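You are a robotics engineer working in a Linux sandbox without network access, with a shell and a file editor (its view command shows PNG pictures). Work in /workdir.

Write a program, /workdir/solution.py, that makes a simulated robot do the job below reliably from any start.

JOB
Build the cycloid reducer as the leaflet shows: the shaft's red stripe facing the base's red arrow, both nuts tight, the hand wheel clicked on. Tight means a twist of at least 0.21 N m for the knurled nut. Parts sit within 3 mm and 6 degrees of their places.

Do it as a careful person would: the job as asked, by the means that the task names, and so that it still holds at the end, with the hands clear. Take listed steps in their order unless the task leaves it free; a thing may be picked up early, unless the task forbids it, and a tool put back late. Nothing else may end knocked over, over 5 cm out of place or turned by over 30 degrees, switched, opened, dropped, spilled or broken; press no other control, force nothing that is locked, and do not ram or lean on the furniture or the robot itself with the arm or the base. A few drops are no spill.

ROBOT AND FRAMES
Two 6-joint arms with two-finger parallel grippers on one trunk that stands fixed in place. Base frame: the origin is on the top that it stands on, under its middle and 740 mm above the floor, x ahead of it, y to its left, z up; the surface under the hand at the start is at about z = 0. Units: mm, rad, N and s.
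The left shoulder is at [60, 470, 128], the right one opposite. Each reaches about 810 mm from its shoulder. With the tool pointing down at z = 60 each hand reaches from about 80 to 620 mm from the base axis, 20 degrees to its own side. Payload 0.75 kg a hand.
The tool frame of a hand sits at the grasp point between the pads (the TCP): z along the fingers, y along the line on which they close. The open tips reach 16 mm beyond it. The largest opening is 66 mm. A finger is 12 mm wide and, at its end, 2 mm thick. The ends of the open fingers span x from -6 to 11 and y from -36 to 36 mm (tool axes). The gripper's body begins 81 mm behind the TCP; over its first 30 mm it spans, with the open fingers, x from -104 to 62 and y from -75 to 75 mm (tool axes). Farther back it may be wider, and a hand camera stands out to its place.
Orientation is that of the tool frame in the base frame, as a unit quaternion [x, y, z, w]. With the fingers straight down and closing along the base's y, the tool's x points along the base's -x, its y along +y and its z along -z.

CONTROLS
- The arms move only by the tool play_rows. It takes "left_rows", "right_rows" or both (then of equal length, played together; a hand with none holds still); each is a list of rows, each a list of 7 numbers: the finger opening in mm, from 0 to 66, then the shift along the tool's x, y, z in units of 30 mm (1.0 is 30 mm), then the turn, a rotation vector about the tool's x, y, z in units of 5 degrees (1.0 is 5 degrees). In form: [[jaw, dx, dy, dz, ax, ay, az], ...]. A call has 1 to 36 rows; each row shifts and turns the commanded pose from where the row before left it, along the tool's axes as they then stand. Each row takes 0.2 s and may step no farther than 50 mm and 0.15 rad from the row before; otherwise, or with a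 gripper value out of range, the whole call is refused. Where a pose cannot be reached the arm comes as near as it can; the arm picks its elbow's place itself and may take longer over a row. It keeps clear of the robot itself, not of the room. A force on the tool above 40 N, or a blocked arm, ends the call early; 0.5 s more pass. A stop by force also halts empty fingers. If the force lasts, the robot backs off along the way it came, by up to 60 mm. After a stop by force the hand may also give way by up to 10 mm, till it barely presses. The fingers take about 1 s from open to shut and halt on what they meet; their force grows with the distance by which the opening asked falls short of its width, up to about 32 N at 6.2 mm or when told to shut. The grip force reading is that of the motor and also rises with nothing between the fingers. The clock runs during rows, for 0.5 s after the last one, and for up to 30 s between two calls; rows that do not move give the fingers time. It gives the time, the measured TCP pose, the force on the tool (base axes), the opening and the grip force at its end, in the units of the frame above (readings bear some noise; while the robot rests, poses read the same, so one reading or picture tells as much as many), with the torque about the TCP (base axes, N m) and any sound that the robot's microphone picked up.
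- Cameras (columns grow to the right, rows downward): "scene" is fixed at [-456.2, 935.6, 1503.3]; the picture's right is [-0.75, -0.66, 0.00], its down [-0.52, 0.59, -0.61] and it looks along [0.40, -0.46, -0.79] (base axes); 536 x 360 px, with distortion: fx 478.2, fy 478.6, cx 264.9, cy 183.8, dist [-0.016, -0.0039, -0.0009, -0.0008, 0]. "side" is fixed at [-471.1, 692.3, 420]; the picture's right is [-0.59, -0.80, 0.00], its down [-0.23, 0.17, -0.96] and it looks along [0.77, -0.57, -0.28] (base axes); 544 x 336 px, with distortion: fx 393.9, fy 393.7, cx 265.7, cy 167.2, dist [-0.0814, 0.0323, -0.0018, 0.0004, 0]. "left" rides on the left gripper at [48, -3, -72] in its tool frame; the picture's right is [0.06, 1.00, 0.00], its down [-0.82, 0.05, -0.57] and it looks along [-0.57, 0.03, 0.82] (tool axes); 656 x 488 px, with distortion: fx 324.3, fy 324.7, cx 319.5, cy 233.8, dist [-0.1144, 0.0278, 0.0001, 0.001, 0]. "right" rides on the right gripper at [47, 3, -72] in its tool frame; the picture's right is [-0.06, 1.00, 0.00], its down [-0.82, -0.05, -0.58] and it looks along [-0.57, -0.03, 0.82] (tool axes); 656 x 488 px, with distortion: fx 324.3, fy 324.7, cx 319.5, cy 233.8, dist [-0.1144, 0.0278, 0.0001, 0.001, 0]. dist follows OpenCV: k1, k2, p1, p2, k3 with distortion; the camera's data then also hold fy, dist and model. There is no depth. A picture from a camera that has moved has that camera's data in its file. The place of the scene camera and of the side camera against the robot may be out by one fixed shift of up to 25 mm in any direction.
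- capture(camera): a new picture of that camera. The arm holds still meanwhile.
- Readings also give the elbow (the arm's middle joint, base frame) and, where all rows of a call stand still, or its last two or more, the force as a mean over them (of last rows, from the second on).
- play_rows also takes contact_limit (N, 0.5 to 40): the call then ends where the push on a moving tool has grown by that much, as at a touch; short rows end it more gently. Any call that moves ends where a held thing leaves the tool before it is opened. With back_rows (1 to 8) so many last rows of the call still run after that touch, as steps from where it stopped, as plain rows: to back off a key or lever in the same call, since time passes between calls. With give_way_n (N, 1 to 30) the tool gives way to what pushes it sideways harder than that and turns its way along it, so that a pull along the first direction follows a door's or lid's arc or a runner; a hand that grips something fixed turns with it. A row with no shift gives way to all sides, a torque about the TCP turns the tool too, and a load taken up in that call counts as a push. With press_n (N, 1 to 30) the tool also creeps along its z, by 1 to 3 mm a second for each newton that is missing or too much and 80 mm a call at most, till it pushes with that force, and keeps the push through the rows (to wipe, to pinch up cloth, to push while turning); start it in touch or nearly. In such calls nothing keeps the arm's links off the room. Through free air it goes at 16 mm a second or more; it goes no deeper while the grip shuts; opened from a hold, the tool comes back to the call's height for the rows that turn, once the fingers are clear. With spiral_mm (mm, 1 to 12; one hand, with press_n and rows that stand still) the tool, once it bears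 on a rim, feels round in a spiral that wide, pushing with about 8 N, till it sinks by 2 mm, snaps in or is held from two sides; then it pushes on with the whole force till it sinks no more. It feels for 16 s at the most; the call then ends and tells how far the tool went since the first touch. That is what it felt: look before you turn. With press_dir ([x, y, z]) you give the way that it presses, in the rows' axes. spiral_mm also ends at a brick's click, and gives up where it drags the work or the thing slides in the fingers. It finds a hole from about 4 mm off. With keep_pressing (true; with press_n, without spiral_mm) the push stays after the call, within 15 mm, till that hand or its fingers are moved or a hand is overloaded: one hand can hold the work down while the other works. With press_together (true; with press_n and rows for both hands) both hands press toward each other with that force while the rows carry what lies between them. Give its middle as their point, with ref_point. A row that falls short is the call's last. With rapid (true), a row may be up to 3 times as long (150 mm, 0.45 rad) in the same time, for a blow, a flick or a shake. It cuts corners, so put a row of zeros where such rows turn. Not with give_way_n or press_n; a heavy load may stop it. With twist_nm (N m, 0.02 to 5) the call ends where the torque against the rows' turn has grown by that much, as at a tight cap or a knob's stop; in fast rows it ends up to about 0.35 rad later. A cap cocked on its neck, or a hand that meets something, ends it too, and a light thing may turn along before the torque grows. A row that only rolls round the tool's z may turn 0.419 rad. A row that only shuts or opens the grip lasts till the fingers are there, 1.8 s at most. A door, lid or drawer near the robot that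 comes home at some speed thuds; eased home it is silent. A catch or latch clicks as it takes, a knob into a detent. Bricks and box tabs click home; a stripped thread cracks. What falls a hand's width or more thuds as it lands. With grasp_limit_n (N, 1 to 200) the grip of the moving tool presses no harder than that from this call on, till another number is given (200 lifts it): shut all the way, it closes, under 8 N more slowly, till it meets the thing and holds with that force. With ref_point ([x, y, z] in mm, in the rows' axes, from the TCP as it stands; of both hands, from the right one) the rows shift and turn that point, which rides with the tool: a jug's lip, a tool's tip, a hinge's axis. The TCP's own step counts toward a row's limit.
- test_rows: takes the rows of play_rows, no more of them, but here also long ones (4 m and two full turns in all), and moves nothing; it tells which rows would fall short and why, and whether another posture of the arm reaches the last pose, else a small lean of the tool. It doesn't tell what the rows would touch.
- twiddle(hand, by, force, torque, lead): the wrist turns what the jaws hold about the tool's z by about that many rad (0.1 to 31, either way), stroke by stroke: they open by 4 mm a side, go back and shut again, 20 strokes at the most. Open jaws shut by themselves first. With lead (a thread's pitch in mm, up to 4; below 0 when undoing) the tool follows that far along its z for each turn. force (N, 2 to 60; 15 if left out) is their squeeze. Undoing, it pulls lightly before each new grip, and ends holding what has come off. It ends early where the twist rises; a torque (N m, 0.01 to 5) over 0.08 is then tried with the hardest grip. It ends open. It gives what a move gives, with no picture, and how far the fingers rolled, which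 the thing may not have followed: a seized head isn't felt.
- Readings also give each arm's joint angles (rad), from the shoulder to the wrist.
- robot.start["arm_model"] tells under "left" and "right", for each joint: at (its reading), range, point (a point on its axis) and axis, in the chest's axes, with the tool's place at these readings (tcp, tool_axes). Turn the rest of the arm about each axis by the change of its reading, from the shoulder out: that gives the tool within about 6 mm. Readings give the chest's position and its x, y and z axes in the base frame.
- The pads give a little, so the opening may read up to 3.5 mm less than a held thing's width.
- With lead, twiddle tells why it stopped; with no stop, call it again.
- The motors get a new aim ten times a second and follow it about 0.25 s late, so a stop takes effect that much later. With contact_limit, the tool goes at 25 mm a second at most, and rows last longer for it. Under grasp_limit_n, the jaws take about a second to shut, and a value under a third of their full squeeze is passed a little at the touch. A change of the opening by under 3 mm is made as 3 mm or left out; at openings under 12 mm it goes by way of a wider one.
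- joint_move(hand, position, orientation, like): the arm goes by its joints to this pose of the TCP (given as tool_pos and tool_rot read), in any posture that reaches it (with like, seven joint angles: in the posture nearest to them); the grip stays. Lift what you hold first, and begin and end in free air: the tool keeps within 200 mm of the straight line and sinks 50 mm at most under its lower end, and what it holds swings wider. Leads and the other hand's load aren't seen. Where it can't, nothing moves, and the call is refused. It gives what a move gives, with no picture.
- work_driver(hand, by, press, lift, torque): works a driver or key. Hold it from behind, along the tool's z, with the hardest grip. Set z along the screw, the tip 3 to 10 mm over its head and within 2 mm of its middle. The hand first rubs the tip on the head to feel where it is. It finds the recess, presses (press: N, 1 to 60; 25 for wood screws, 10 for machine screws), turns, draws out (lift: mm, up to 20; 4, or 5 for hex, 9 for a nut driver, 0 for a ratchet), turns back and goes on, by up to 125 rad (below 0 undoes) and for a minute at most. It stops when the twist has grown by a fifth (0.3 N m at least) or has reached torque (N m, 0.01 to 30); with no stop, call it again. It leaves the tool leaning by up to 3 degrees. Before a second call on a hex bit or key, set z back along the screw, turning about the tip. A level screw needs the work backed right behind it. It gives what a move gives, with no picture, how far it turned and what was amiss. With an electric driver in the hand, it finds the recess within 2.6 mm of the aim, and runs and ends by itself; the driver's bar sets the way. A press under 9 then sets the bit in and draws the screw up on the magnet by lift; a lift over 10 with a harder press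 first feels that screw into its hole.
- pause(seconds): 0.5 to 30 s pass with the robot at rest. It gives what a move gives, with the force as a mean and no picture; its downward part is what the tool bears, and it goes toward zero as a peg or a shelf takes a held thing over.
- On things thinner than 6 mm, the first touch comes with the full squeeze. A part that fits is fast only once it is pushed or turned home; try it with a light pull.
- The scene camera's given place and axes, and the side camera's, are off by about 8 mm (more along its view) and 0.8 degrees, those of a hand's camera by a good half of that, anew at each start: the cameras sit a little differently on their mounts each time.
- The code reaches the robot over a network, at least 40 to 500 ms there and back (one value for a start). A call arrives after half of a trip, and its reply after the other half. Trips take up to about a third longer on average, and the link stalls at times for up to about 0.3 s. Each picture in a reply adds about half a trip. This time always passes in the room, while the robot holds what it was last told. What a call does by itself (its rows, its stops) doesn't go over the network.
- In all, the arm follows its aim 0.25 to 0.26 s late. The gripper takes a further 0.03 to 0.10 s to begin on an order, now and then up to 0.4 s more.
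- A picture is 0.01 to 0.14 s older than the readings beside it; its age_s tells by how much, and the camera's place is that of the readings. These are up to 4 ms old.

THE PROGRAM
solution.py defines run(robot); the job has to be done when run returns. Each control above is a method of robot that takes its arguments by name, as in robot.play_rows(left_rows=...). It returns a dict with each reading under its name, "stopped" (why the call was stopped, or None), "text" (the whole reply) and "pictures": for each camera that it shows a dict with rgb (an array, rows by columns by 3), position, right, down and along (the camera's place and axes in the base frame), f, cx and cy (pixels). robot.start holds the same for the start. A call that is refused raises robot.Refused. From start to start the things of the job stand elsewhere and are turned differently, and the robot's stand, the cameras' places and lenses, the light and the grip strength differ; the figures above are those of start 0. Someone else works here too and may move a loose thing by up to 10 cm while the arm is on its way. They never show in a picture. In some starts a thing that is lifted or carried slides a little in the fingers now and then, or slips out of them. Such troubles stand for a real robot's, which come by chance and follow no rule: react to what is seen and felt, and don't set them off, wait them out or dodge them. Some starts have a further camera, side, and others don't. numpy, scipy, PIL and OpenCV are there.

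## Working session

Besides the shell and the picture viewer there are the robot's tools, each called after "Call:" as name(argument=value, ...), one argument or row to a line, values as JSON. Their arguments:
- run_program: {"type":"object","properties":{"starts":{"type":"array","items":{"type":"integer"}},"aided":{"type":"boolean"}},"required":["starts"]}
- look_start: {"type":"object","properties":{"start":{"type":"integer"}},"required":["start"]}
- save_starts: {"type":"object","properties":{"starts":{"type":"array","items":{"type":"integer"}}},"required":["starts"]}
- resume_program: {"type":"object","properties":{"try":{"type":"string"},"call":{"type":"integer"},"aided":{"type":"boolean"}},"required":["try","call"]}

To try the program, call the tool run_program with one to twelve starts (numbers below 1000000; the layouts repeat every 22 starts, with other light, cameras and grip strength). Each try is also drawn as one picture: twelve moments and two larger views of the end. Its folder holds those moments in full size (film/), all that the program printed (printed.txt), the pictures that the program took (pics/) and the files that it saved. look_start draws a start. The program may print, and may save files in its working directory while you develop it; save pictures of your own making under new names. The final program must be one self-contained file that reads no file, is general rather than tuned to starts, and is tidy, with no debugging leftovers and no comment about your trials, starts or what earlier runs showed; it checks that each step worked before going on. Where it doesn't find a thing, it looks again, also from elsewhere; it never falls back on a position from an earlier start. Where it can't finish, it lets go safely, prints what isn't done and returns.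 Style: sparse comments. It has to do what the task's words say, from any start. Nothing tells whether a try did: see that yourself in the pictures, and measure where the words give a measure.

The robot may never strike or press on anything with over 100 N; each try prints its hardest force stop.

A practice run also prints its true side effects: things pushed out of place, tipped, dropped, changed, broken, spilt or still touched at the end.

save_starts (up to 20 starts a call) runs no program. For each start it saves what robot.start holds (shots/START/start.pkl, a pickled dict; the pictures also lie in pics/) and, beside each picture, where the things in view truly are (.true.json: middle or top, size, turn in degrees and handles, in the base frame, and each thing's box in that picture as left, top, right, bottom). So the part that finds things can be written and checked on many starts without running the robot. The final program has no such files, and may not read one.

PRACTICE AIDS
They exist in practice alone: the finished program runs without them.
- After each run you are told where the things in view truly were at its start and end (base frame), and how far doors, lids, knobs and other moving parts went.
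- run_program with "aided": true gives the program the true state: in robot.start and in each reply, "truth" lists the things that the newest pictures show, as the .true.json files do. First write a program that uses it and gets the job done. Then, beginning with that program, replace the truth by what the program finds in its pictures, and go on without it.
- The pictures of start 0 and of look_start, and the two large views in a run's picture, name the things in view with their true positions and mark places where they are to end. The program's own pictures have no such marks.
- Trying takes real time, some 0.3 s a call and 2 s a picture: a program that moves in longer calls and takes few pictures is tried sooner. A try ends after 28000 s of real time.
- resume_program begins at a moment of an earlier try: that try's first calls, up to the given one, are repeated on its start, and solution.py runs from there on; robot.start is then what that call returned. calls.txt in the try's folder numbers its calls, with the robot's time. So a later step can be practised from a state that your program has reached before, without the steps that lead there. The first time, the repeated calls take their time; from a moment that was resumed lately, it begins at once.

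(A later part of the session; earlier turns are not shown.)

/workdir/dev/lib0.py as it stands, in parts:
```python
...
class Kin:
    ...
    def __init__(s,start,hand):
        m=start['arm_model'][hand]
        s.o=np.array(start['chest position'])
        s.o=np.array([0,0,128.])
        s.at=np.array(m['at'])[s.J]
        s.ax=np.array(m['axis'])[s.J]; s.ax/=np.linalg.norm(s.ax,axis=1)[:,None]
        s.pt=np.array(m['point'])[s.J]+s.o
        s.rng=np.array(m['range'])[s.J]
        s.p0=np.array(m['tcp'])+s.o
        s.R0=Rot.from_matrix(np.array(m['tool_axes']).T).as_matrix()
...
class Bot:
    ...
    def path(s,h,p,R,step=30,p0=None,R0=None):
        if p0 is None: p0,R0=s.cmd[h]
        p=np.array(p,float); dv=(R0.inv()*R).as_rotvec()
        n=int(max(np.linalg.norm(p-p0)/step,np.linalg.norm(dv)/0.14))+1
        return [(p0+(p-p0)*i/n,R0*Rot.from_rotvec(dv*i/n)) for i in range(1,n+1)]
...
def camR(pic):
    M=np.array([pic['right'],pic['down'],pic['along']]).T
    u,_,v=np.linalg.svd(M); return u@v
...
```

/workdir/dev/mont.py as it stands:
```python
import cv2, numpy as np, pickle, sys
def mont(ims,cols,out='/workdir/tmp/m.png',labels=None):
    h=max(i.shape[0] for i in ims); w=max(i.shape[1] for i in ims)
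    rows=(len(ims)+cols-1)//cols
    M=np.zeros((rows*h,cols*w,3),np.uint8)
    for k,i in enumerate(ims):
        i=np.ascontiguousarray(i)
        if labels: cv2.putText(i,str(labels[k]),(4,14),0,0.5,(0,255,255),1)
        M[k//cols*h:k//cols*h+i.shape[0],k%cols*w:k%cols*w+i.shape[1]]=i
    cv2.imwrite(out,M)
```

Call:
run_program(
  starts=[12,19,2],
  aided=true,
)

```text
start 12: the program ran to its end; ended at 247 s after 220 calls; force stops 0; side effects: none; picture: runs/007_start12/film.png
truly, at the start (base frame, mm): reducer base middle [249.0, -6.0, 44.0], turned -86.0 degrees; ball bearing middle [121.0, -53.0, 9.0], turned 20.0 degrees; cam shaft middle [377.0, 94.0, 44.0], turned -85.0 degrees; brass roller middle [31.0, -65.0, 9.0], turned -84.0 degrees; brass roller middle [289.0, -415.0, 9.0], turned 66.0 degrees; brass roller middle [278.0, -359.0, 9.0], turned -126.0 degrees; brass roller middle [358.0, -45.0, 9.0], turned -84.0 degrees; brass roller middle [436.0, -242.0, 9.0], turned -30.0 degrees; brass roller middle [385.0, 6.0, 9.0], turned -30.0 degrees; brass roller middle [149.0, -172.0, 9.0], turned -62.0 degrees; brass roller middle [-13.0, -93.0, 9.0], turned 53.0 degrees; cam bush middle [177.0, 313.0, 12.0], turned -31.0 degrees; lobed disc middle [270.0, 288.0, 12.0], turned -171.0 degrees; spacer tube middle [94.0, 71.0, 24.0], turned 83.0 degrees; spacer tube middle [220.0, 366.0, 24.0], turned -15.0 degrees; bridge bar middle [340.0, -260.0, 17.0], turned -90.0 degrees
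truly, at the end (base frame, mm): reducer base middle [249.0, -6.0, 44.0], turned -86.0 degrees; ball bearing middle [121.0, -53.0, 9.0], turned 20.0 degrees; cam shaft middle [377.0, 94.0, 44.0], turned -85.0 degrees; brass roller middle [31.0, -65.0, 9.0], turned -84.0 degrees; brass roller middle [289.0, -415.0, 9.0], turned 66.0 degrees; brass roller middle [278.0, -359.0, 9.0], turned -126.0 degrees; brass roller middle [358.0, -45.0, 9.0], turned -84.0 degrees; brass roller middle [436.0, -242.0, 9.0], turned -30.0 degrees; brass roller middle [385.0, 6.0, 9.0], turned -30.0 degrees; brass roller middle [149.0, -172.0, 9.0], turned -62.0 degrees; brass roller middle [-13.0, -93.0, 9.0], turned 53.0 degrees; cam bush middle [177.0, 313.0, 12.0], turned -31.0 degrees; lobed disc middle [270.0, 288.0, 12.0], turned -171.0 degrees; spacer tube middle [94.0, 71.0, 24.0], turned 83.0 degrees; spacer tube middle [220.0, 366.0, 24.0], turned -15.0 degrees; bridge bar middle [340.0, -260.0, 17.0], turned -90.0 degrees
SHORT 26.192316525143262 ['time_s: 62.5', 'left hand out of reach, approached as far as the arm can: row 11 (row 11: the arm is stretched; short by 3.0 mm and 0.07 rad)', "left joints allow a turn about the tool's z of: [2.793, -3.142]"]
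SHORT 18.215565369431413 ['time_s: 64.9', "left joints allow a turn about the tool's z of: [2.443, -3.491]"]
SHORT 30.92627654993355 ['time_s: 69.8', 'left hand out of reach, approached as far as the arm can: row 7 (row 7: the arm is stretched; short by 6.0 mm and 0.087 rad)', "left joints allow a turn about the tool's z of: [3.84, -2.094]"]
SHORT 119.55393425294781 ['time_s: 91.5', 'left hand out of reach, approached as far as the arm can: row 1 (row 1: the arm is stretched; short by 12.0 mm and 0.052 rad)', "left joints allow a turn about the tool's z of: [3.665, -2.269]"]
SHORT 60.07058000222695 ['time_s: 190.2', 'right hand out of reach, approached as far as the arm can: row 3 (row 3: joint 5 at its end (1 is at the shoulder); short by 6.0 mm and 0.07 rad)', "right joints allow a turn about the tool's z of: [2.443, -3.491]"]
SHORT 54.15889750623322 ['time_s: 191.2', 'right hand out of reach, approached as far as the arm can: row 1 (row 1: joint 5 at its end (1 is at the shoulder); short by 6.0 mm and 0.052 rad)', "right joints allow a turn about the tool's z of: [2.443, -3.665]"]
SHORT 100.11337729733393 ['time_s: 201.1', 'right hand out of reach, approached as far as the arm can: row 4 (row 4: the arm is stretched; short by 16.0 mm and 0.122 rad)', "right joints allow a turn about the tool's z of: [2.793, -3.142]"]
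SHORT 98.39285787810977 ['time_s: 203.9', 'right hand out of reach, approached as far as the arm can: row 1 (row 1: the arm is stretched; short by 7.0 mm and 0.035 rad)', "right joints allow a turn about the tool's z of: [2.618, -3.491]"]
SHORT 30.071904780408854 ['time_s: 205.1', 'right hand out of reach, approached as far as the arm can: row 2 (row 2: joint 5 at its end (1 is at the shoulder); short by 14.0 mm and 0.14 rad)', "right joints allow a turn about the tool's z of: [2.618, -3.316]"]
SHORT 19.301084493113674 ['time_s: 209.2', "right joints allow a turn about the tool's z of: [1.745, -4.189]"]

start 19: the program ran to its end; ended at 267 s after 220 calls; force stops 0; side effects: none; picture: runs/007_start19/film.png
truly, at the start (base frame, mm): reducer base middle [263.0, -16.0, 44.0], turned -90.0 degrees; ball bearing middle [382.0, -16.0, 9.0], turned -127.0 degrees; cam shaft middle [390.0, 266.0, 44.0], turned -62.0 degrees; brass roller middle [173.0, -192.0, 9.0], turned 100.0 degrees; brass roller middle [222.0, -150.0, 9.0], turned 152.0 degrees; brass roller middle [224.0, -244.0, 9.0], turned -35.0 degrees; brass roller middle [85.0, -194.0, 9.0], turned 32.0 degrees; brass roller middle [411.0, -303.0, 9.0], turned -135.0 degrees; brass roller middle [162.0, -372.0, 9.0], turned -105.0 degrees; brass roller middle [214.0, -421.0, 9.0], turned 32.0 degrees; brass roller middle [461.0, -157.0, 9.0], turned -91.0 degrees; cam bush middle [53.0, 123.0, 12.0], turned 115.0 degrees; lobed disc middle [290.0, 358.0, 12.0], turned 118.0 degrees; spacer tube middle [94.0, -14.0, 24.0], turned 11.0 degrees; spacer tube middle [378.0, 92.0, 24.0], turned -144.0 degrees; bridge bar middle [340.0, -260.0, 17.0], turned -90.0 degrees
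truly, at the end (base frame, mm): reducer base middle [263.0, -16.0, 44.0], turned -90.0 degrees; ball bearing middle [382.0, -16.0, 9.0], turned -127.0 degrees; cam shaft middle [390.0, 266.0, 44.0], turned -62.0 degrees; brass roller middle [173.0, -192.0, 9.0], turned 100.0 degrees; brass roller middle [222.0, -150.0, 9.0], turned 152.0 degrees; brass roller middle [224.0, -244.0, 9.0], turned -35.0 degrees; brass roller middle [85.0, -194.0, 9.0], turned 32.0 degrees; brass roller middle [411.0, -303.0, 9.0], turned -135.0 degrees; brass roller middle [162.0, -372.0, 9.0], turned -105.0 degrees; brass roller middle [214.0, -421.0, 9.0], turned 32.0 degrees; brass roller middle [461.0, -157.0, 9.0], turned -91.0 degrees; cam bush middle [53.0, 123.0, 12.0], turned 115.0 degrees; lobed disc middle [290.0, 358.0, 12.0], turned 118.0 degrees; spacer tube middle [94.0, -14.0, 24.0], turned 11.0 degrees; spacer tube middle [378.0, 92.0, 24.0], turned -144.0 degrees; bridge bar middle [340.0, -260.0, 17.0], turned -90.0 degrees
ow 1 (row 1: the arm is stretched; short by 6.0 mm and 0.105 rad)', "left joints allow a turn about the tool's z of: [3.665, -2.269]"]
SHORT 50.453056221555 ['time_s: 90.5', 'left hand out of reach, approached as far as the arm can: row 1 (row 1: the arm is stretched; short by 9.0 mm and 0.105 rad)', "left joints allow a turn about the tool's z of: [3.665, -2.269]"]
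SHORT 63.32182469986741 ['time_s: 92.2', 'left hand out of reach, approached as far as the arm can: row 4 (row 4: joint 5 at its end (1 is at the shoulder); short by 9.0 mm and 0.035 rad)', "left joints allow a turn about the tool's z of: [3.665, -2.269]"]
SHORT 53.60456117351058 ['time_s: 173.9', 'right hand out of reach, approached as far as the arm can: row 12 (row 12: the arm is stretched; short by 24.0 mm and 0.017 rad)', "right joints allow a turn about the tool's z of: [1.745, -4.189]"]
SHORT 59.767234324556824 ['time_s: 192.5', 'right hand out of reach, approached as far as the arm can: row 4 (row 4: joint 5 at its end (1 is at the shoulder); short by 11.0 mm and 0.122 rad)', "right joints allow a turn about the tool's z of: [2.443, -3.491]"]
SHORT 54.704596348841946 ['time_s: 194.1', 'right hand out of reach, approached as far as the arm can: row 1 (row 1: joint 5 at its end (1 is at the shoulder); short by 7.0 mm and 0.07 rad)', "right joints allow a turn about the tool's z of: [2.443, -3.491]"]
SHORT 56.15387339260522 ['time_s: 205.2', 'right hand out of reach, approached as far as the arm can: row 6 (row 6: the arm is stretched; short by 8.0 mm and 0.07 rad)', "right joints allow a turn about the tool's z of: [2.443, -3.665]"]
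SHORT 69.21596186229398 ['time_s: 208.8', 'right hand out of reach, approached as far as the arm can: row 2 (row 2: joint 5 at its end (1 is at the shoulder); short by 7.0 mm and 0.035 rad)', "right joints allow a turn about the tool's z of: [2.618, -3.316]"]
SHORT 23.808394034030904 ['time_s: 210.2', 'right hand out of reach, approached as far as the arm can: row 2 (row 2: joint 5 at its end (1 is at the shoulder); short by 12.0 mm and 0.105 rad)', "right joints allow a turn about the tool's z of: [2.793, -3.142]"]
SHORT 19.071381773199477 ['time_s: 212.7', "right joints allow a turn about the tool's z of: [2.094, -3.84]"]
SHORT 26.362706912546507 ['time_s: 214.5', 'right hand out of reach, approached as far as the arm can: row 4 (row 4: the arm is stretched; short by 15.0 mm and 0.07 rad)', "right joints allow a turn about the tool's z of: [2.269, -3.665]"]

start 2: the program ran to its end; ended at 289 s after 220 calls; force stops 0; side effects: none; picture: runs/007_start2/film.png
truly, at the start (base frame, mm): reducer base middle [292.0, -16.0, 44.0], turned -80.0 degrees; ball bearing middle [57.0, -116.0, 9.0], turned 142.0 degrees; cam shaft middle [422.0, 157.0, 44.0], turned -94.0 degrees; brass roller middle [147.0, 112.0, 9.0], turned 55.0 degrees; brass roller middle [331.0, -509.0, 9.0], turned 89.0 degrees; brass roller middle [425.0, -106.0, 9.0], turned 46.0 degrees; brass roller middle [21.0, -313.0, 9.0], turned -33.0 degrees; brass roller middle [186.0, 167.0, 9.0], turned 68.0 degrees; brass roller middle [166.0, -82.0, 9.0], turned -162.0 degrees; brass roller middle [117.0, -212.0, 9.0], turned -115.0 degrees; brass roller middle [434.0, -266.0, 9.0], turned 133.0 degrees; cam bush middle [91.0, 66.0, 12.0], turned 124.0 degrees;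 lobed disc middle [268.0, 337.0, 12.0], turned -100.0 degrees; spacer tube middle [135.0, -137.0, 24.0], turned 104.0 degrees; spacer tube middle [486.0, 373.0, 24.0], turned 127.0 degrees; bridge bar middle [335.0, -260.0, 17.0], turned -91.0 degrees
truly, at the end (base frame, mm): reducer base middle [292.0, -16.0, 44.0], turned -80.0 degrees; ball bearing middle [57.0, -116.0, 9.0], turned 142.0 degrees; cam shaft middle [422.0, 157.0, 44.0], turned -94.0 degrees; brass roller middle [147.0, 112.0, 9.0], turned 55.0 degrees; brass roller middle [331.0, -509.0, 9.0], turned 89.0 degrees; brass roller middle [425.0, -106.0, 9.0], turned 46.0 degrees; brass roller middle [21.0, -313.0, 9.0], turned -33.0 degrees; brass roller middle [186.0, 167.0, 9.0], turned 68.0 degrees; brass roller middle [166.0, -82.0, 9.0], turned -162.0 degrees; brass roller middle [117.0, -212.0, 9.0], turned -115.0 degrees; brass roller middle [434.0, -266.0, 9.0], turned 133.0 degrees; cam bush middle [91.0, 66.0, 12.0], turned 124.0 degrees; lobed disc middle [268.0, 337.0, 12.0], turned -100.0 degrees; spacer tube middle [135.0, -137.0, 24.0], turned 104.0 degrees; spacer tube middle [486.0, 373.0, 24.0], turned 127.0 degrees; bridge bar middle [335.0, -260.0, 17.0], turned -91.0 degrees
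)', "left joints allow a turn about the tool's z of: [3.491, -2.443]"]
SHORT 44.42100304806186 ['time_s: 94.2', 'left hand out of reach, approached as far as the arm can: row 1 (row 1: the arm is stretched; short by 6.0 mm and 0.105 rad)', "left joints allow a turn about the tool's z of: [3.491, -2.443]"]
SHORT 18.74456116978211 ['time_s: 96.5', "left joints allow a turn about the tool's z of: [3.491, -2.443]"]
SHORT 24.1421176955218 ['time_s: 100.2', 'left hand out of reach, approached as far as the arm can: row 1 (row 1: joint 5 at its end (1 is at the shoulder); short by 7.0 mm and 0.052 rad)', "left joints allow a turn about the tool's z of: [3.84, -2.094]"]
SHORT 68.22569627782688 ['time_s: 203.9', 'right hand out of reach, approached as far as the arm can: row 3 (row 3: joint 5 at its end (1 is at the shoulder); short by 13.0 mm and 0.14 rad)', "right joints allow a turn about the tool's z of: [2.443, -3.491]"]
SHORT 56.79316287710416 ['time_s: 205.4', 'right hand out of reach, approached as far as the arm can: row 1 (row 1: joint 5 at its end (1 is at the shoulder); short by 12.0 mm and 0.105 rad)', "right joints allow a turn about the tool's z of: [2.443, -3.491]"]
SHORT 32.52120009792196 ['time_s: 214.0', 'right hand out of reach, approached as far as the arm can: row 4 (row 4: the arm is stretched; short by 27.0 mm and 0.035 rad)', "right joints allow a turn about the tool's z of: [1.92, -4.014]"]
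SHORT 31.22408170028402 ['time_s: 216.3', 'right hand out of reach, approached as far as the arm can: row 5 (row 5: the arm is stretched; short by 8.0 mm and 0.07 rad)', "right joints allow a turn about the tool's z of: [2.443, -3.491]"]
SHORT 89.13168755309705 ['time_s: 217.7', 'right hand out of reach, approached as far as the arm can: row 1 (row 1: the arm is stretched; short by 16.0 mm and 0.105 rad)', "right joints allow a turn about the tool's z of: [2.443, -3.491]"]
SHORT 38.1255426848307 ['time_s: 219.2', 'right hand out of reach, approached as far as the arm can: row 1 (row 1: joint 5 at its end (1 is at the shoulder); short by 7.0 mm and 0.105 rad)', "right joints allow a turn about the tool's z of: [2.618, -3.491]"]
SHORT 18.660805238380664 ['time_s: 221.7', "right joints allow a turn about the tool's z of: [2.094, -3.84]"]
SHORT 19.451109485278586 ['time_s: 232.2', "right joints allow a turn about the tool's z of: [2.269, -3.665]"]
SHORT 20.249180062667822 ['time_s: 235.2', "right joints allow a turn about the tool's z of: [3.142, -2.793]"]
```

```bash
ls /workdir/runs; df -h /workdir | tail -1
```

```text
003_start8
004_start8
005_start8
006_start8
007_start12
007_start19
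007_start2
/dev/vda        252G  1.9G   80G   3% /
```

```bash
cd /workdir/runs; for d in 007*; do ls -l --time-style=full-iso $d/solution.py $d/log.pkl $d/film.png | awk '{print $7,$9}'; done; cd ..; cat > tmp/a.py <<'EOF'
import sys; sys.path.insert(0,'dev')
from mont import *
d=pickle.load(open('runs/007_start12/log.pkl','rb'))
S=[l for l in d['log'] if l['kind']=='shot' and l['tag']=='jaw']
print([l['r'][l['hand']+'_finger_gap'] for l in S])
ims=[(255*(S[i]['pic']['rgb'][:,:,::-1]/255.)**0.6).astype(np.uint8) for i in (0,2,4,5,7,11)]
mont(ims,3)
EOF
python3 tmp/a.py
```

```text
00:00:00.000000000 007_start12/film.png
23:57:35.421437051 007_start12/log.pkl
23:49:10.052588083 007_start12/solution.py
00:00:00.000000000 007_start19/film.png
23:58:06.485438361 007_start19/log.pkl
23:49:10.209691475 007_start19/solution.py
00:00:00.000000000 007_start2/film.png
23:58:28.633439295 007_start2/log.pkl
23:49:10.268002587 007_start2/solution.py
[66.0, 50.0, 36.0, 24.1, 13.9, 0.0, 66.0, 66.0, 50.0, 36.0, 24.1, 13.9, 0.0, 66.0]
```

View /workdir/tmp/m.png

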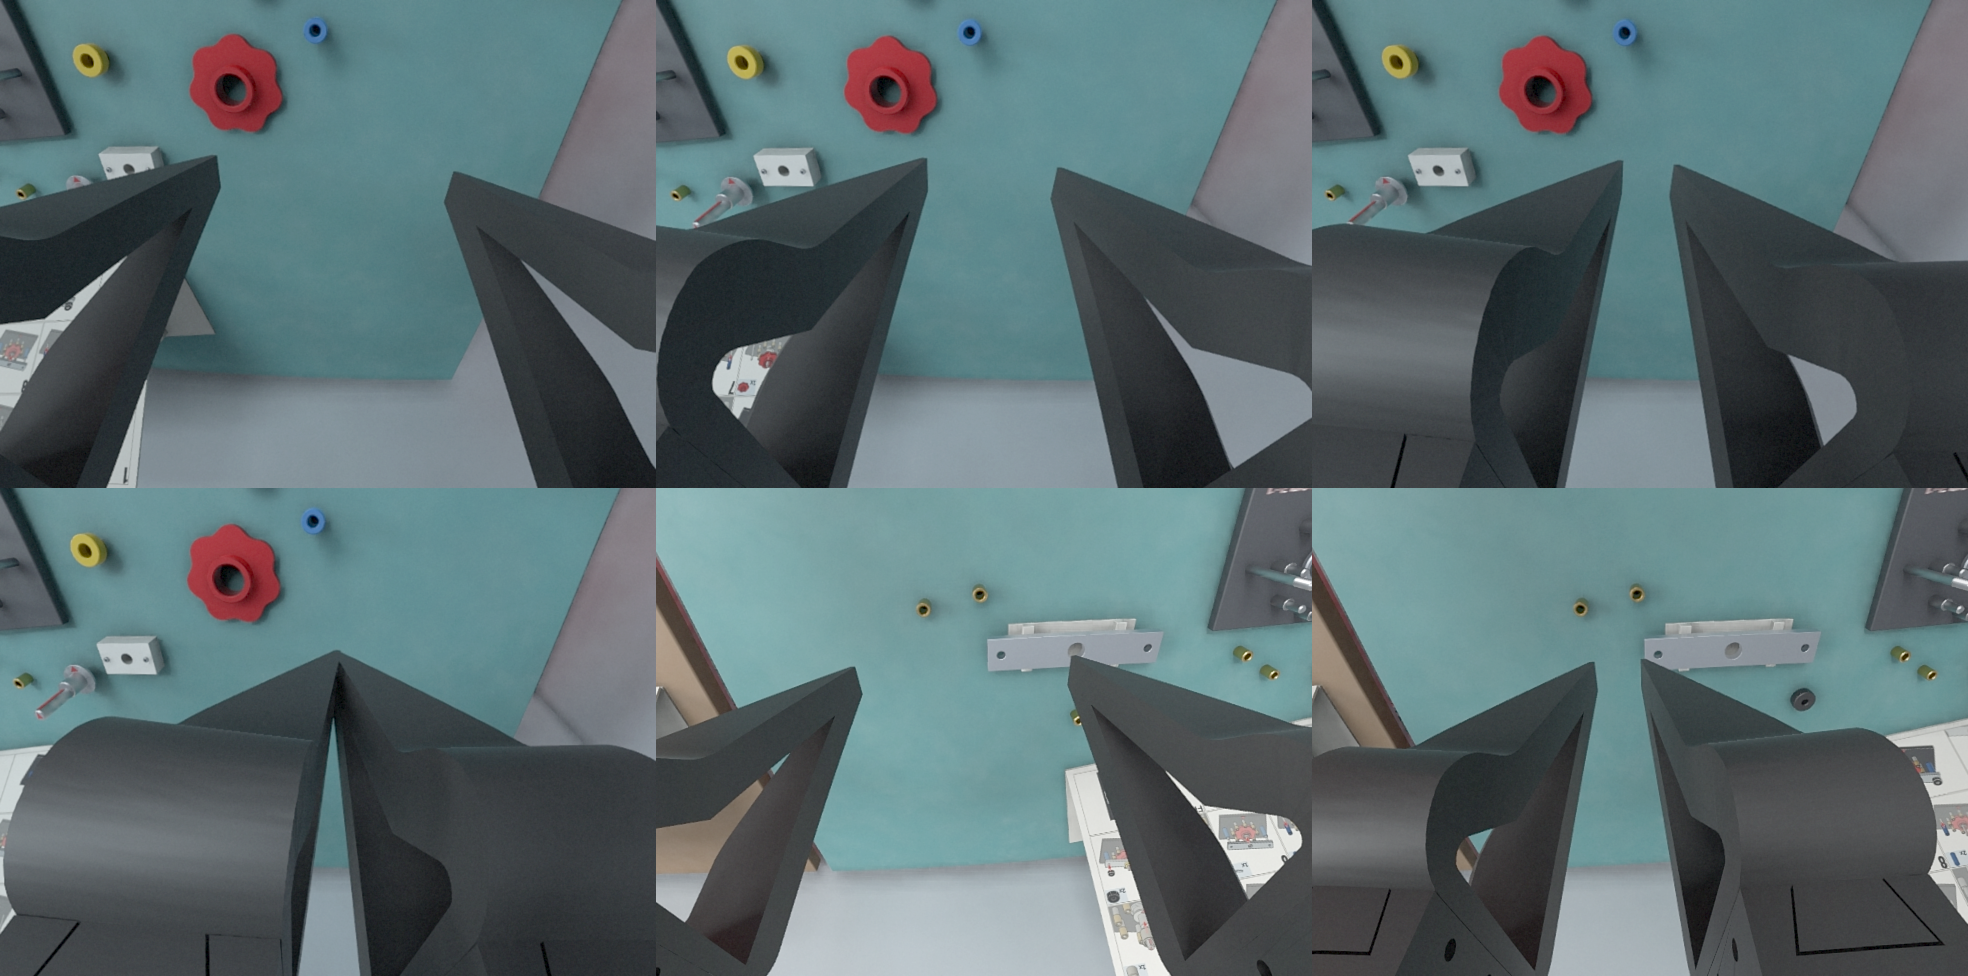

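```bash
cd /workdir; cat > dev/vis0.py <<'EOF'
import numpy as np, cv2
from scipy.spatial.transform import Rotation as Rot
from lib0 import camR

def rot(v): return cv2.Rodrigues(np.asarray(v,float))[0]
def rotvec(R): return Rot.from_matrix(R).as_rotvec()
def frame(p=(0,0,0),R=np.eye(3)):
    T=np.eye(4); T[:3,:3]=R; T[:3,3]=p; return T
def inv(T): return frame(-T[:3,:3].T@T[:3,3],T[:3,:3].T)
def apply(T,X): return np.asarray(X,float)@T[:3,:3].T+T[:3,3]
def twist(x): return frame(x[:3],rot(np.radians(x[3:6])))
def untwist(T): return np.r_[T[:3,3],np.degrees(rotvec(T[:3,:3]))]
def rz(deg): return rot([0,0,np.radians(deg)])

class View:
    def __init__(s,pic):
        s.rgb=pic['rgb']; s.h,s.w=s.rgb.shape[:2]
        s.f=np.array([pic['f'],pic['fy']]); s.c=np.array([pic['cx'],pic['cy']]); s.dist=np.array(pic['dist'],float)
        s.T=frame(pic['position'],camR(pic))
        g=np.sqrt(s.rgb.astype(np.float32)+4)
        s.img=cv2.GaussianBlur(g,(0,0),0.7)
        s.hidden=np.zeros((s.h,s.w),np.uint8)
    def project(s,X):
        z=np.maximum(X[:,2],1); x=X[:,0]/z; y=X[:,1]/z; k1,k2,p1,p2,k3=s.dist
        r2=np.minimum(x*x+y*y,2.5); g=1+r2*(k1+r2*(k2+r2*k3))
        return np.c_[x*g+2*p1*x*y+p2*(r2+2*x*x),y*g+p1*(r2+2*y*y)+2*p2*x*y]*s.f+s.c
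    def rays(s,uv):
        K=np.array([[s.f[0],0,s.c[0]],[0,s.f[1],s.c[1]],[0,0,1]])
        n=cv2.undistortPointsIter(np.array(uv,float).reshape(-1,1,2),K,s.dist,None,None,(3,20,1e-8)).reshape(-1,2)
        return np.c_[n,np.ones(len(n))]
    def free(s,uv,margin=3):
        ok=(uv[:,0]>margin)&(uv[:,1]>margin)&(uv[:,0]<s.w-1-margin)&(uv[:,1]<s.h-1-margin)
        i=np.clip(np.round(uv),0,[s.w-1,s.h-1]).astype(int)
        return ok&(s.hidden[i[:,1],i[:,0]]==0)

# edges: rows of point(3), tangent(3), inside(3), polarity, id
def ring(r,z,c=(0,0),n=24,pol=0,a0=0,a1=2*np.pi,tag=0):
    a=a0+(np.arange(n)+.5)/n*(a1-a0); o=np.ones(n)
    return np.c_[c[0]+r*np.cos(a),c[1]+r*np.sin(a),z*o,-np.sin(a),np.cos(a),0*o,c[0]*o,c[1]*o,z*o,pol*o,tag*o]
def line(a,b,inside,n=10,pol=0,tag=0):
    a=np.array(a,float); b=np.array(b,float); t=(np.arange(n)+.5)/n
    return np.c_[a+t[:,None]*(b-a),np.tile(np.r_[(b-a)/np.linalg.norm(b-a),inside,pol,tag],(n,1))]
def flanks(r,z0,z1,eye,c=(0,0),n=5,tag=0):
    d=eye[:2]-c; L=np.hypot(*d)
    if L<1.5*r: return np.zeros((0,11))
    a=np.arctan2(d[1],d[0]); b=np.arccos(r/L)
    return np.vstack([line([c[0]+r*np.cos(t),c[1]+r*np.sin(t),z0],[c[0]+r*np.cos(t),c[1]+r*np.sin(t),z1],[c[0],c[1],(z0+z1)/2],n,0,tag) for t in (a+b,a-b)])
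def foot(r,z,eye,c=(0,0),n=12,tag=0):
    d=eye[:2]-c; L=np.hypot(*d)
    if L<1.5*r: return np.zeros((0,11))
    a=np.arctan2(d[1],d[0]); b=np.arccos(r/L)
    return ring(r,z,c,n,0,a-b,a+b,tag)
def seen(X,eye,cyls,slack=0.6):
    C=np.array(cyls,float); D=eye-X
    t0=np.clip((C[None,:,3]-X[:,2:3])/D[:,2:3],0,1); t1=np.clip((C[None,:,4]-X[:,2:3])/D[:,2:3],0,1)
    rel=C[None,:,:2]-X[:,None,:2]
    t=np.clip((rel*D[:,None,:2]).sum(2)/np.maximum((D[:,:2]**2).sum(1),1e-9)[:,None],t0,t1)
    gap=np.linalg.norm(rel-t[:,:,None]*D[:,None,:2],axis=2)
    own=np.linalg.norm(rel,axis=2)<C[None,:,2]+0.1
    own&=X[:,2:3]>C[None,:,3]-0.1
    return ~((t1*D[:,2:3]>0.3)&(t1>t0)&(gap<C[None,:,2]+slack)&~own).any(1)

def match(view,E,T,reach):
    X=apply(T,E[:,:3]); uv=view.project(X)
    t=view.project(apply(T,E[:,:3]+0.2*E[:,3:6]))-uv; t/=np.maximum(np.linalg.norm(t,axis=1),1e-9)[:,None]
    n=np.c_[t[:,1],-t[:,0]]
    n*=np.where(((uv-view.project(apply(T,E[:,6:9])))*n).sum(1)<0,-1,1)[:,None]
    ok=view.free(uv)&(X[:,2]>20)
    idx=np.flatnonzero(ok)
    if len(idx)==0: return idx,uv[ok],n[ok],np.zeros(0)
    E,uv,n,t=E[ok],uv[ok],n[ok],t[ok]
    s=np.arange(-reach-1.5,reach+1.51,0.5)
    prof=0
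    for k in (-1,0,1):
        P=(uv[:,None]+s[None,:,None]*n[:,None]+k*t[:,None]).astype(np.float32)
        prof=prof+cv2.remap(view.img,P[...,0],P[...,1],cv2.INTER_LINEAR,borderMode=cv2.BORDER_REPLICATE)/3
    g=prof[:,2:]-prof[:,:-2]; s=s[1:-1]
    lum=g.mean(2); col=np.linalg.norm(g-lum[...,None],axis=2)
    pol=E[:,9:10]
    m=np.where(pol==0,np.sqrt(lum**2+2*col**2),np.maximum(-lum*pol,0))
    peak=(m[:,1:-1]>=m[:,:-2])&(m[:,1:-1]>m[:,2:])
    sc=np.where(peak,m[:,1:-1],0)*np.exp(-0.5*(s[1:-1]/(0.7*reach))**2)
    j=sc.argmax(1)+1; i=np.arange(len(j))
    a,b,c=m[i,j-1],m[i,j],m[i,j+1]
    off=s[j]+0.25*(a-c)/np.minimum(a-2*b+c,-1e-6)
    w=np.where(sc.max(1)>0,np.clip((b-0.08)/0.3,0,1),0)
    off=np.where(w>0,off,0)
    return idx,uv+off[:,None]*n,n,w

def fit(view,edges,pose,sigma,reaches=(6,4,3,2,2),x0=None):
    sigma=np.array(sigma,float); x=np.zeros(len(sigma)) if x0 is None else np.array(x0,float)
    for reach in reaches:
        T=pose(x); E=edges(inv(T)[:3,3])
        idx,uv,n,w=match(view,E,T,reach)
        if len(idx)<6: return None
        X=E[idx,:3]
        res=lambda y:((view.project(apply(pose(y),X))-uv)*n).sum(1)
        r=res(x); J=np.array([(res(x+0.01*e)-r)/0.01 for e in np.eye(len(x))]).T
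        d=np.zeros(len(x))
        for it in range(6):
            c=max(0.6,reach*0.5*0.8**it)
            W=w/(1+((r+J@d)/c)**2)**2
            H=(J.T*W)@J
            d=-np.linalg.solve(H+np.diag(1/sigma**2),(J.T*W)@r+x/sigma**2)
        x=x+d; r=r+J@d
    good=(w>0.3)&(abs(r)<0.8)
    return dict(x=x,T=pose(x),H=H,score=good.mean(),n=len(idx),E=E[idx],uv=uv,nrm=n,w=W,r=r,idx=idx)

def draw(view,E,T,k=2,box=None,f=None):
    im=cv2.resize((255*(view.rgb[:,:,::-1]/255.)**0.7).astype(np.uint8),None,fx=k,fy=k,interpolation=cv2.INTER_CUBIC)
    uv=view.project(apply(T,E[:,:3])); ok=view.free(uv)
    for i,p in enumerate(uv):
        if ok[i]:
            col=(0,255,0) if f is None or (f['w'][i]>0.2) else (0,0,255)
            cv2.circle(im,tuple(np.round(((p+.5)*k-.5)*8).astype(int)),8,col,-1,cv2.LINE_AA,3)
    if box is not None:
        c=np.clip(uv[ok].mean(0),box/2,[view.w-box/2,view.h-box/2]); x0,y0=((c-box/2)*k).astype(int)
        im=im[y0:y0+int(box*k),x0:x0+int(box*k)]
    return im
EOF
cat > dev/basem.py <<'EOF'
from vis0 import *
G=dict(Rp=48.5,rp=4,zp=50.8,rs=6,zs=33.7,ro=20,ri=15.4,zr=20,zri=20,zt=12,Rs=79,rst=4,zst=86.8,ya=-54,yb=-72,wa=10,hx=100,hy=72,zth=70)
def base_edges(eye,g=G):
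    E=[];C=[]
    for k in range(8):
        c=g['Rp']*np.array([np.cos(k*np.pi/4),np.sin(k*np.pi/4)])
        E+=[ring(g['rp'],g['zp'],c,14,1,tag=1),ring(g['rs'],g['zs'],c,16,1,tag=2)]
        C+=[(*c,4,33,52),(*c,6,12,33.5)]
    E+=[ring(g['ro'],g['zr'],n=48,pol=1,tag=3),ring(g['ri'],g['zri'],n=40,pol=-1,tag=4)]
    for s in(-1,1):
        c=np.array([s*g['Rs'],0]); E+=[ring(g['rst'],g['zst'],c,14,0,tag=5),flanks(g['rst'],72,86,eye,c,4,tag=6)]; C+=[(*c,4,12,88)]
    Q=[(g['hx']*a,g['hy']*b) for a,b in((1,1),(-1,1),(-1,-1),(1,-1))]
    for i in range(4):
        a,b=Q[i],Q[(i+1)%4]; m=(np.array(a)+b)/2; out=m/np.linalg.norm(m)
        z=g['zt']
        if (eye[:2]-m)@out>0: z=0
        E+=[line([*a,z],[*b,z],[0,0,z],30,0,tag=7 if z else 9)]
    for s in(-1,1): E+=[line([0,g['ya'],g['zt']],[s*g['wa'],g['yb'],g['zt']],[0,-66,12],8,0,tag=8)]
    E=np.vstack(E)
    return E[seen(E[:,:3],eye,C)]
def rough_fingers(v,gap=66):
    h=gap/2*3.55
    for s in(-1,1):
        P=np.array([(328+s*(h-25),140),(328+s*(h-25),200),(328+s*(h+50),488),(328+s*400,488),(328+s*400,250)])
        cv2.fillPoly(v.hidden,[P.astype(np.int32)],1)
EOF
cat > tmp/a.py <<'EOF'
import sys; sys.path.insert(0,'dev')
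from basem import *
from mont import *
import time
np.set_printoptions(precision=2,suppress=True,linewidth=200)
out=[];ims=[]
for st in (12,19,2):
    d=pickle.load(open(f'runs/007_start{st}/log.pkl','rb'))
    b=d['start']['truth'][0]; B=frame([*b['centre'][:2],0],rz(b['yaw']))
    for i,l in enumerate(d['log']):
        if l['kind']!='shot' or l['tag'] not in('base','same'): continue
        v=View(l['pic']); rough_fingers(v)
        T0=inv(v.T)@B
        best=None
        t0=time.time()
        starts=[(0,0)]+[(12*np.cos(a),12*np.sin(a)) for a in np.arange(6)*np.pi/3]+[(24*np.cos(a),24*np.sin(a)) for a in np.arange(12)*np.pi/6]
        for dx,dy in starts:
            f=fit(v,base_edges,lambda x:T0@twist(x),[20,20,10,3,3,3],(12,10,8,6,4,3,2,2),[dx,dy,0,0,0,0])
            if f and (best is None or f['score']>best['score']): best=f
            if best and best['score']>0.6: break
        if best is None: continue
        f=best
        out.append(dict(st=st,i=i,hand=l['hand'],tag=l['tag'],T=f['T'],B=B,score=f['score'],n=f['n']))
        if len(out)%17==0: ims.append(draw(v,f['E'],f['T'],1.6,300,f))
    print(st,np.array([o['score'] for o in out if o['st']==st]))
pickle.dump(out,open('tmp/basefits.pkl','wb'))
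mont(ims,4)
EOF
time python3 tmp/a.py
```

```text
12 [0.67 0.67 0.58 0.67 0.71 0.54 0.52 0.7  0.51 0.58 0.59 0.68 0.6  0.66 0.64 0.61 0.6  0.54 0.67 0.61 0.65 0.67 0.55 0.56 0.57 0.58 0.57 0.54 0.58 0.55 0.55 0.57 0.56 0.57 0.64 0.67 0.67 0.69 0.62
 0.64 0.58 0.67 0.66 0.65 0.65 0.68 0.72 0.67 0.56 0.81 0.74 0.72 0.73 0.71 0.54 0.58 0.59 0.6  0.64 0.56 0.69 0.64 0.56 0.69 0.6  0.66 0.66 0.65]
19 [0.68 0.65 0.56 0.63 0.68 0.61 0.6  0.63 0.61 0.69 0.61 0.63 0.64 0.65 0.59 0.65 0.59 0.67 0.69 0.68 0.62 0.54 0.6  0.59 0.59 0.59 0.6  0.58 0.61 0.6  0.58 0.6  0.59 0.61 0.57 0.52 0.46 0.62 0.56
 0.6  0.6  0.6  0.63 0.63 0.57 0.7  0.58 0.63 0.61 0.64 0.62 0.59 0.59 0.69 0.67 0.5  0.63 0.54 0.57 0.58 0.6  0.57 0.58 0.58 0.56 0.59 0.57 0.56]
2 [0.72 0.64 0.58 0.65 0.65 0.68 0.63 0.58 0.72 0.73 0.66 0.63 0.62 0.59 0.68 0.7  0.68 0.65 0.69 0.53 0.65 0.66 0.26 0.22 0.43 0.44 0.27 0.26 0.26 0.28 0.27 0.47 0.45 0.44 0.72 0.58 0.69 0.7  0.65
 0.61 0.6  0.73 0.68 0.56 0.65 0.71 0.71 0.69 0.66 0.59 0.7  0.66 0.61 0.72 0.65 0.58 0.61 0.58 0.61 0.6  0.61 0.63 0.57 0.6  0.56 0.61 0.63 0.62]
real	1m20.241s
user	1m18.538s
sys	0m0.540s
```

View /workdir/tmp/m.png

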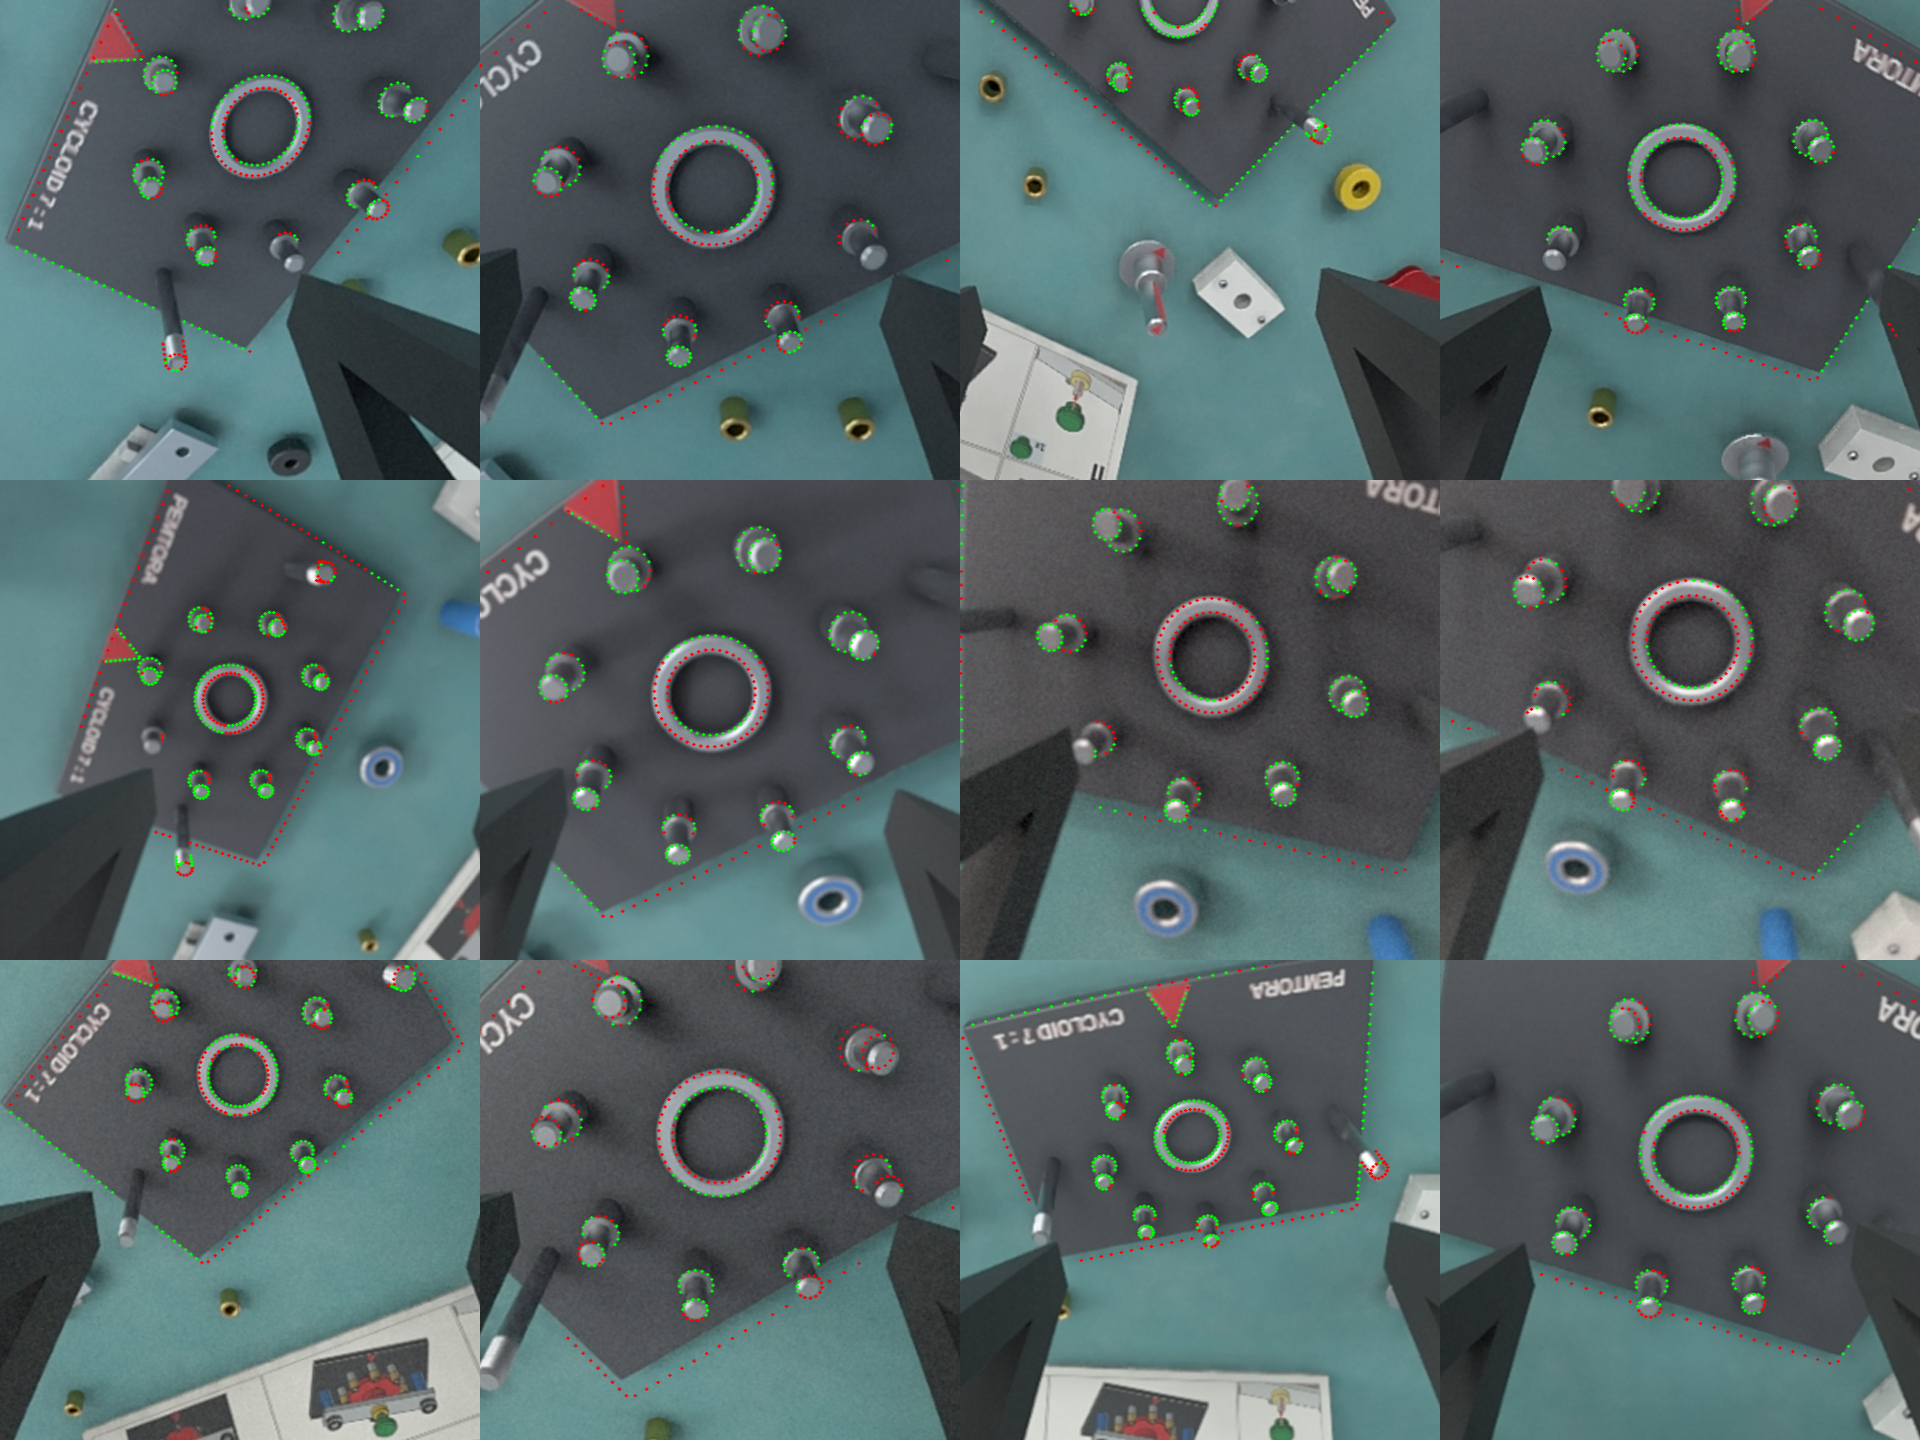

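```bash
cd /workdir; cat > dev/basem.py <<'EOF'
from vis0 import *
G=dict(Rp=49.5,rp=4,zp=50.8,rs=6,zs=33.7,ro=20,ri=15.4,zr=20,zri=20,Rs=80,rst=4,zst=86.8,ya=-54,wa=10,hy1=72,hy2=72,zt=12,zb=0,hx=100)
def base_all(eye,g=G):
    E=[];C=[]
    for k in range(8):
        c=g['Rp']*np.array([np.cos(k*np.pi/4),np.sin(k*np.pi/4)])
        E+=[ring(g['rp'],g['zp'],c,14,1,tag=1),ring(g['rs'],g['zs'],c,16,1,tag=2)]
        C+=[(*c,4,33,52),(*c,6,12,33.5)]
    E+=[ring(g['ro'],g['zr'],n=48,pol=1,tag=3),ring(g['ri'],g['zri'],n=40,pol=-1,tag=4)]
    for s in(-1,1):
        c=np.array([s*g['Rs'],0]); E+=[ring(g['rst'],g['zst'],c,14,0,tag=5)]; C+=[(*c,4,12,88)]
    Q=[(g['hx']*a,g['hy1'] if b>0 else -g['hy2']) for a,b in((1,1),(-1,1),(-1,-1),(1,-1))]
    for i in range(4):
        a,b=Q[i],Q[(i+1)%4]; out=np.array([(0,1),(-1,0),(0,-1),(1,0)][i]); near=eye[:2]@out>(72,100)[i%2]
        z=g['zb'] if near else g['zt']
        E+=[line([*a,z],[*b,z],[0,0,z],30,0,tag=9 if near else 7)]
    for s in(-1,1): E+=[line([0,g['ya'],g['zt']],[s*g['wa'],-70,g['zt']],[0,-66,12],8,0,tag=8)]
    E=np.vstack(E)
    return E,seen(E[:,:3],eye,C)
def base_edges(eye,g=G):
    E,m=base_all(eye,g); return E[m]
def rough_fingers(v,gap=66):
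    h=gap/2*3.55
    for s in(-1,1):
        P=np.array([(328+s*(h-25),140),(328+s*(h-25),200),(328+s*(h+50),488),(328+s*400,488),(328+s*400,250)])
        cv2.fillPoly(v.hidden,[P.astype(np.int32)],1)
def refine_shape(views,Ts,allf,g,keys,reaches,prior=None,free=np.ones(6)):
    for reach in reaches:
        HH=np.eye(len(keys))*0.5; bb=np.zeros(len(keys)); blocks=[]; stat=[]
        for v,T in zip(views,Ts):
            eye=inv(T)[:3,3]; E,m=allf(eye,g); m=np.flatnonzero(m)
            idx,uv,n,w=match(v,E[m],T,reach); idx=m[idx]
            res=lambda T,X:((v.project(apply(T,X))-uv)*n).sum(1)
            r=res(T,E[idx,:3])
            Jp=np.array([(res(T@twist(0.01*e),E[idx,:3])-r)/0.01 for e in np.eye(6)]).T*free
            Jg=np.array([(res(T,allf(eye,{**g,k:g[k]+0.01})[0][idx,:3])-r)/0.01 for k in keys]).T
            W=w/(1+(r/max(0.7,reach*0.4))**2)**2
            A=np.linalg.inv((Jp.T*W)@Jp+0.05*np.eye(6)); Bm=(Jp.T*W)@Jg; bp=(Jp.T*W)@r
            HH+=(Jg.T*W)@Jg-Bm.T@A@Bm; bb+=(Jg.T*W)@r-Bm.T@A@bp; blocks.append((A,Bm,bp)); stat.append(np.c_[E[idx,10],(abs(r)<0.8)&(w>0.3)])
        dg=-np.linalg.solve(HH,bb)
        for k,d in zip(keys,dg): g[k]+=d
        for i,(A,Bm,bp) in enumerate(blocks): Ts[i]=Ts[i]@twist(-A@(bp+Bm@dg))
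    stat=np.vstack(stat)
    print({k:round(float(x),2) for k,x in g.items()},{int(t):round(float(stat[stat[:,0]==t,1].mean()),2) for t in np.unique(stat[:,0])})
EOF
cat > tmp/a.py <<'EOF'
import sys; sys.path.insert(0,'dev')
from basem import *
from mont import *
out=pickle.load(open('tmp/basefits.pkl','rb'))
D={st:pickle.load(open(f'runs/007_start{st}/log.pkl','rb')) for st in (12,19,2)}
sel=[o for o in out if o['score']>0.55 and o['tag']=='base'][::2]
views=[View(D[o['st']]['log'][o['i']]['pic']) for o in sel]
for v in views: rough_fingers(v)
Ts=[o['T'] for o in sel]
g=dict(G); g['Rp']=48.5
keys=[k for k in g if k not in('zt','hx')]
refine_shape(views,Ts,base_all,g,keys,(8,8,6,6,4,4))
refine_shape(views,Ts,base_all,g,keys,(3,3,2,2,2))
ims=[draw(v,base_edges(inv(T)[:3,3],g),T,1.6,300) for v,T in list(zip(views,Ts))[::5]][:12]
mont(ims,4)
EOF
time python3 tmp/a.py
```

```text
{'Rp': 50.2, 'rp': 3.98, 'zp': 46.9, 'rs': 6.12, 'zs': 32.14, 'ro': 21.0, 'ri': 15.26, 'zr': 17.9, 'zri': 17.65, 'Rs': 80.56, 'rst': 3.59, 'zst': 86.01, 'ya': -56.95, 'wa': 7.1, 'hy1': 66.73, 'hy2': 71.08, 'zt': 12.0, 'zb': -23.11, 'hx': 100.0} {1: 0.82, 3: 0.86, 4: 0.89, 5: 0.56, 7: 0.71, 8: 0.83, 9: 0.54}
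{'Rp': 50.27, 'rp': 4.0, 'zp': 46.41, 'rs': 6.12, 'zs': 32.14, 'ro': 21.06, 'ri': 15.31, 'zr': 17.1, 'zri': 16.92, 'Rs': 80.62, 'rst': 3.6, 'zst': 85.82, 'ya': -57.11, 'wa': 6.98, 'hy1': 66.19, 'hy2': 71.01, 'zt': 12.0, 'zb': -23.81, 'hx': 100.0} {1: 0.84, 3: 0.9, 4: 0.9, 5: 0.61, 7: 0.86, 8: 0.92, 9: 0.5}
real	0m29.118s
user	0m27.951s
sys	0m0.908s
```

```bash
cd /workdir; sed -i "s/C+=\[(\*c,4,33,52),(\*c,6,12,33.5)\]/C+=[(*c,g['rp'],g['zs'],g['zp']),(*c,g['rs'],12,g['zs'])]/; s/C+=\[(\*c,4,12,88)\]/C+=[(*c,g['rst'],12,87)]/; s/near=eye\[:2\]@out>(72,100)\[i%2\]/near=eye[:2]@out>(66,100,78,100)[i]/" dev/basem.py; sed -i "s/^g=dict(G).*/g=dict(G,Rp=50,zp=47,zs=30,ro=21,zr=17,zri=17,ya=-57,wa=7,hy1=66,hy2=78,rst=3.8)/; s/not in('zt','hx')/not in('zb','hx')/" tmp/a.py; python3 tmp/a.py
```

```text
{'Rp': 50.25, 'rp': 3.99, 'zp': 41.89, 'rs': 6.2, 'zs': 25.57, 'ro': 21.06, 'ri': 15.31, 'zr': 12.49, 'zri': 12.25, 'Rs': 80.56, 'rst': 3.54, 'zst': 81.58, 'ya': -57.21, 'wa': 6.91, 'hy1': 66.06, 'hy2': 77.83, 'zt': 7.49, 'zb': 0.0, 'hx': 100.0} {1: 0.83, 2: 0.95, 3: 0.9, 4: 0.91, 5: 0.58, 7: 0.91, 8: 0.94, 9: 0.62}
{'Rp': 50.18, 'rp': 3.99, 'zp': 42.9, 'rs': 6.18, 'zs': 26.62, 'ro': 21.05, 'ri': 15.29, 'zr': 13.42, 'zri': 13.27, 'Rs': 80.46, 'rst': 3.44, 'zst': 82.71, 'ya': -57.17, 'wa': 6.98, 'hy1': 66.11, 'hy2': 77.99, 'zt': 8.27, 'zb': 0.0, 'hx': 100.0} {1: 0.83, 2: 0.95, 3: 0.9, 4: 0.9, 5: 0.62, 7: 0.93, 8: 0.93, 9: 0.94}
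```

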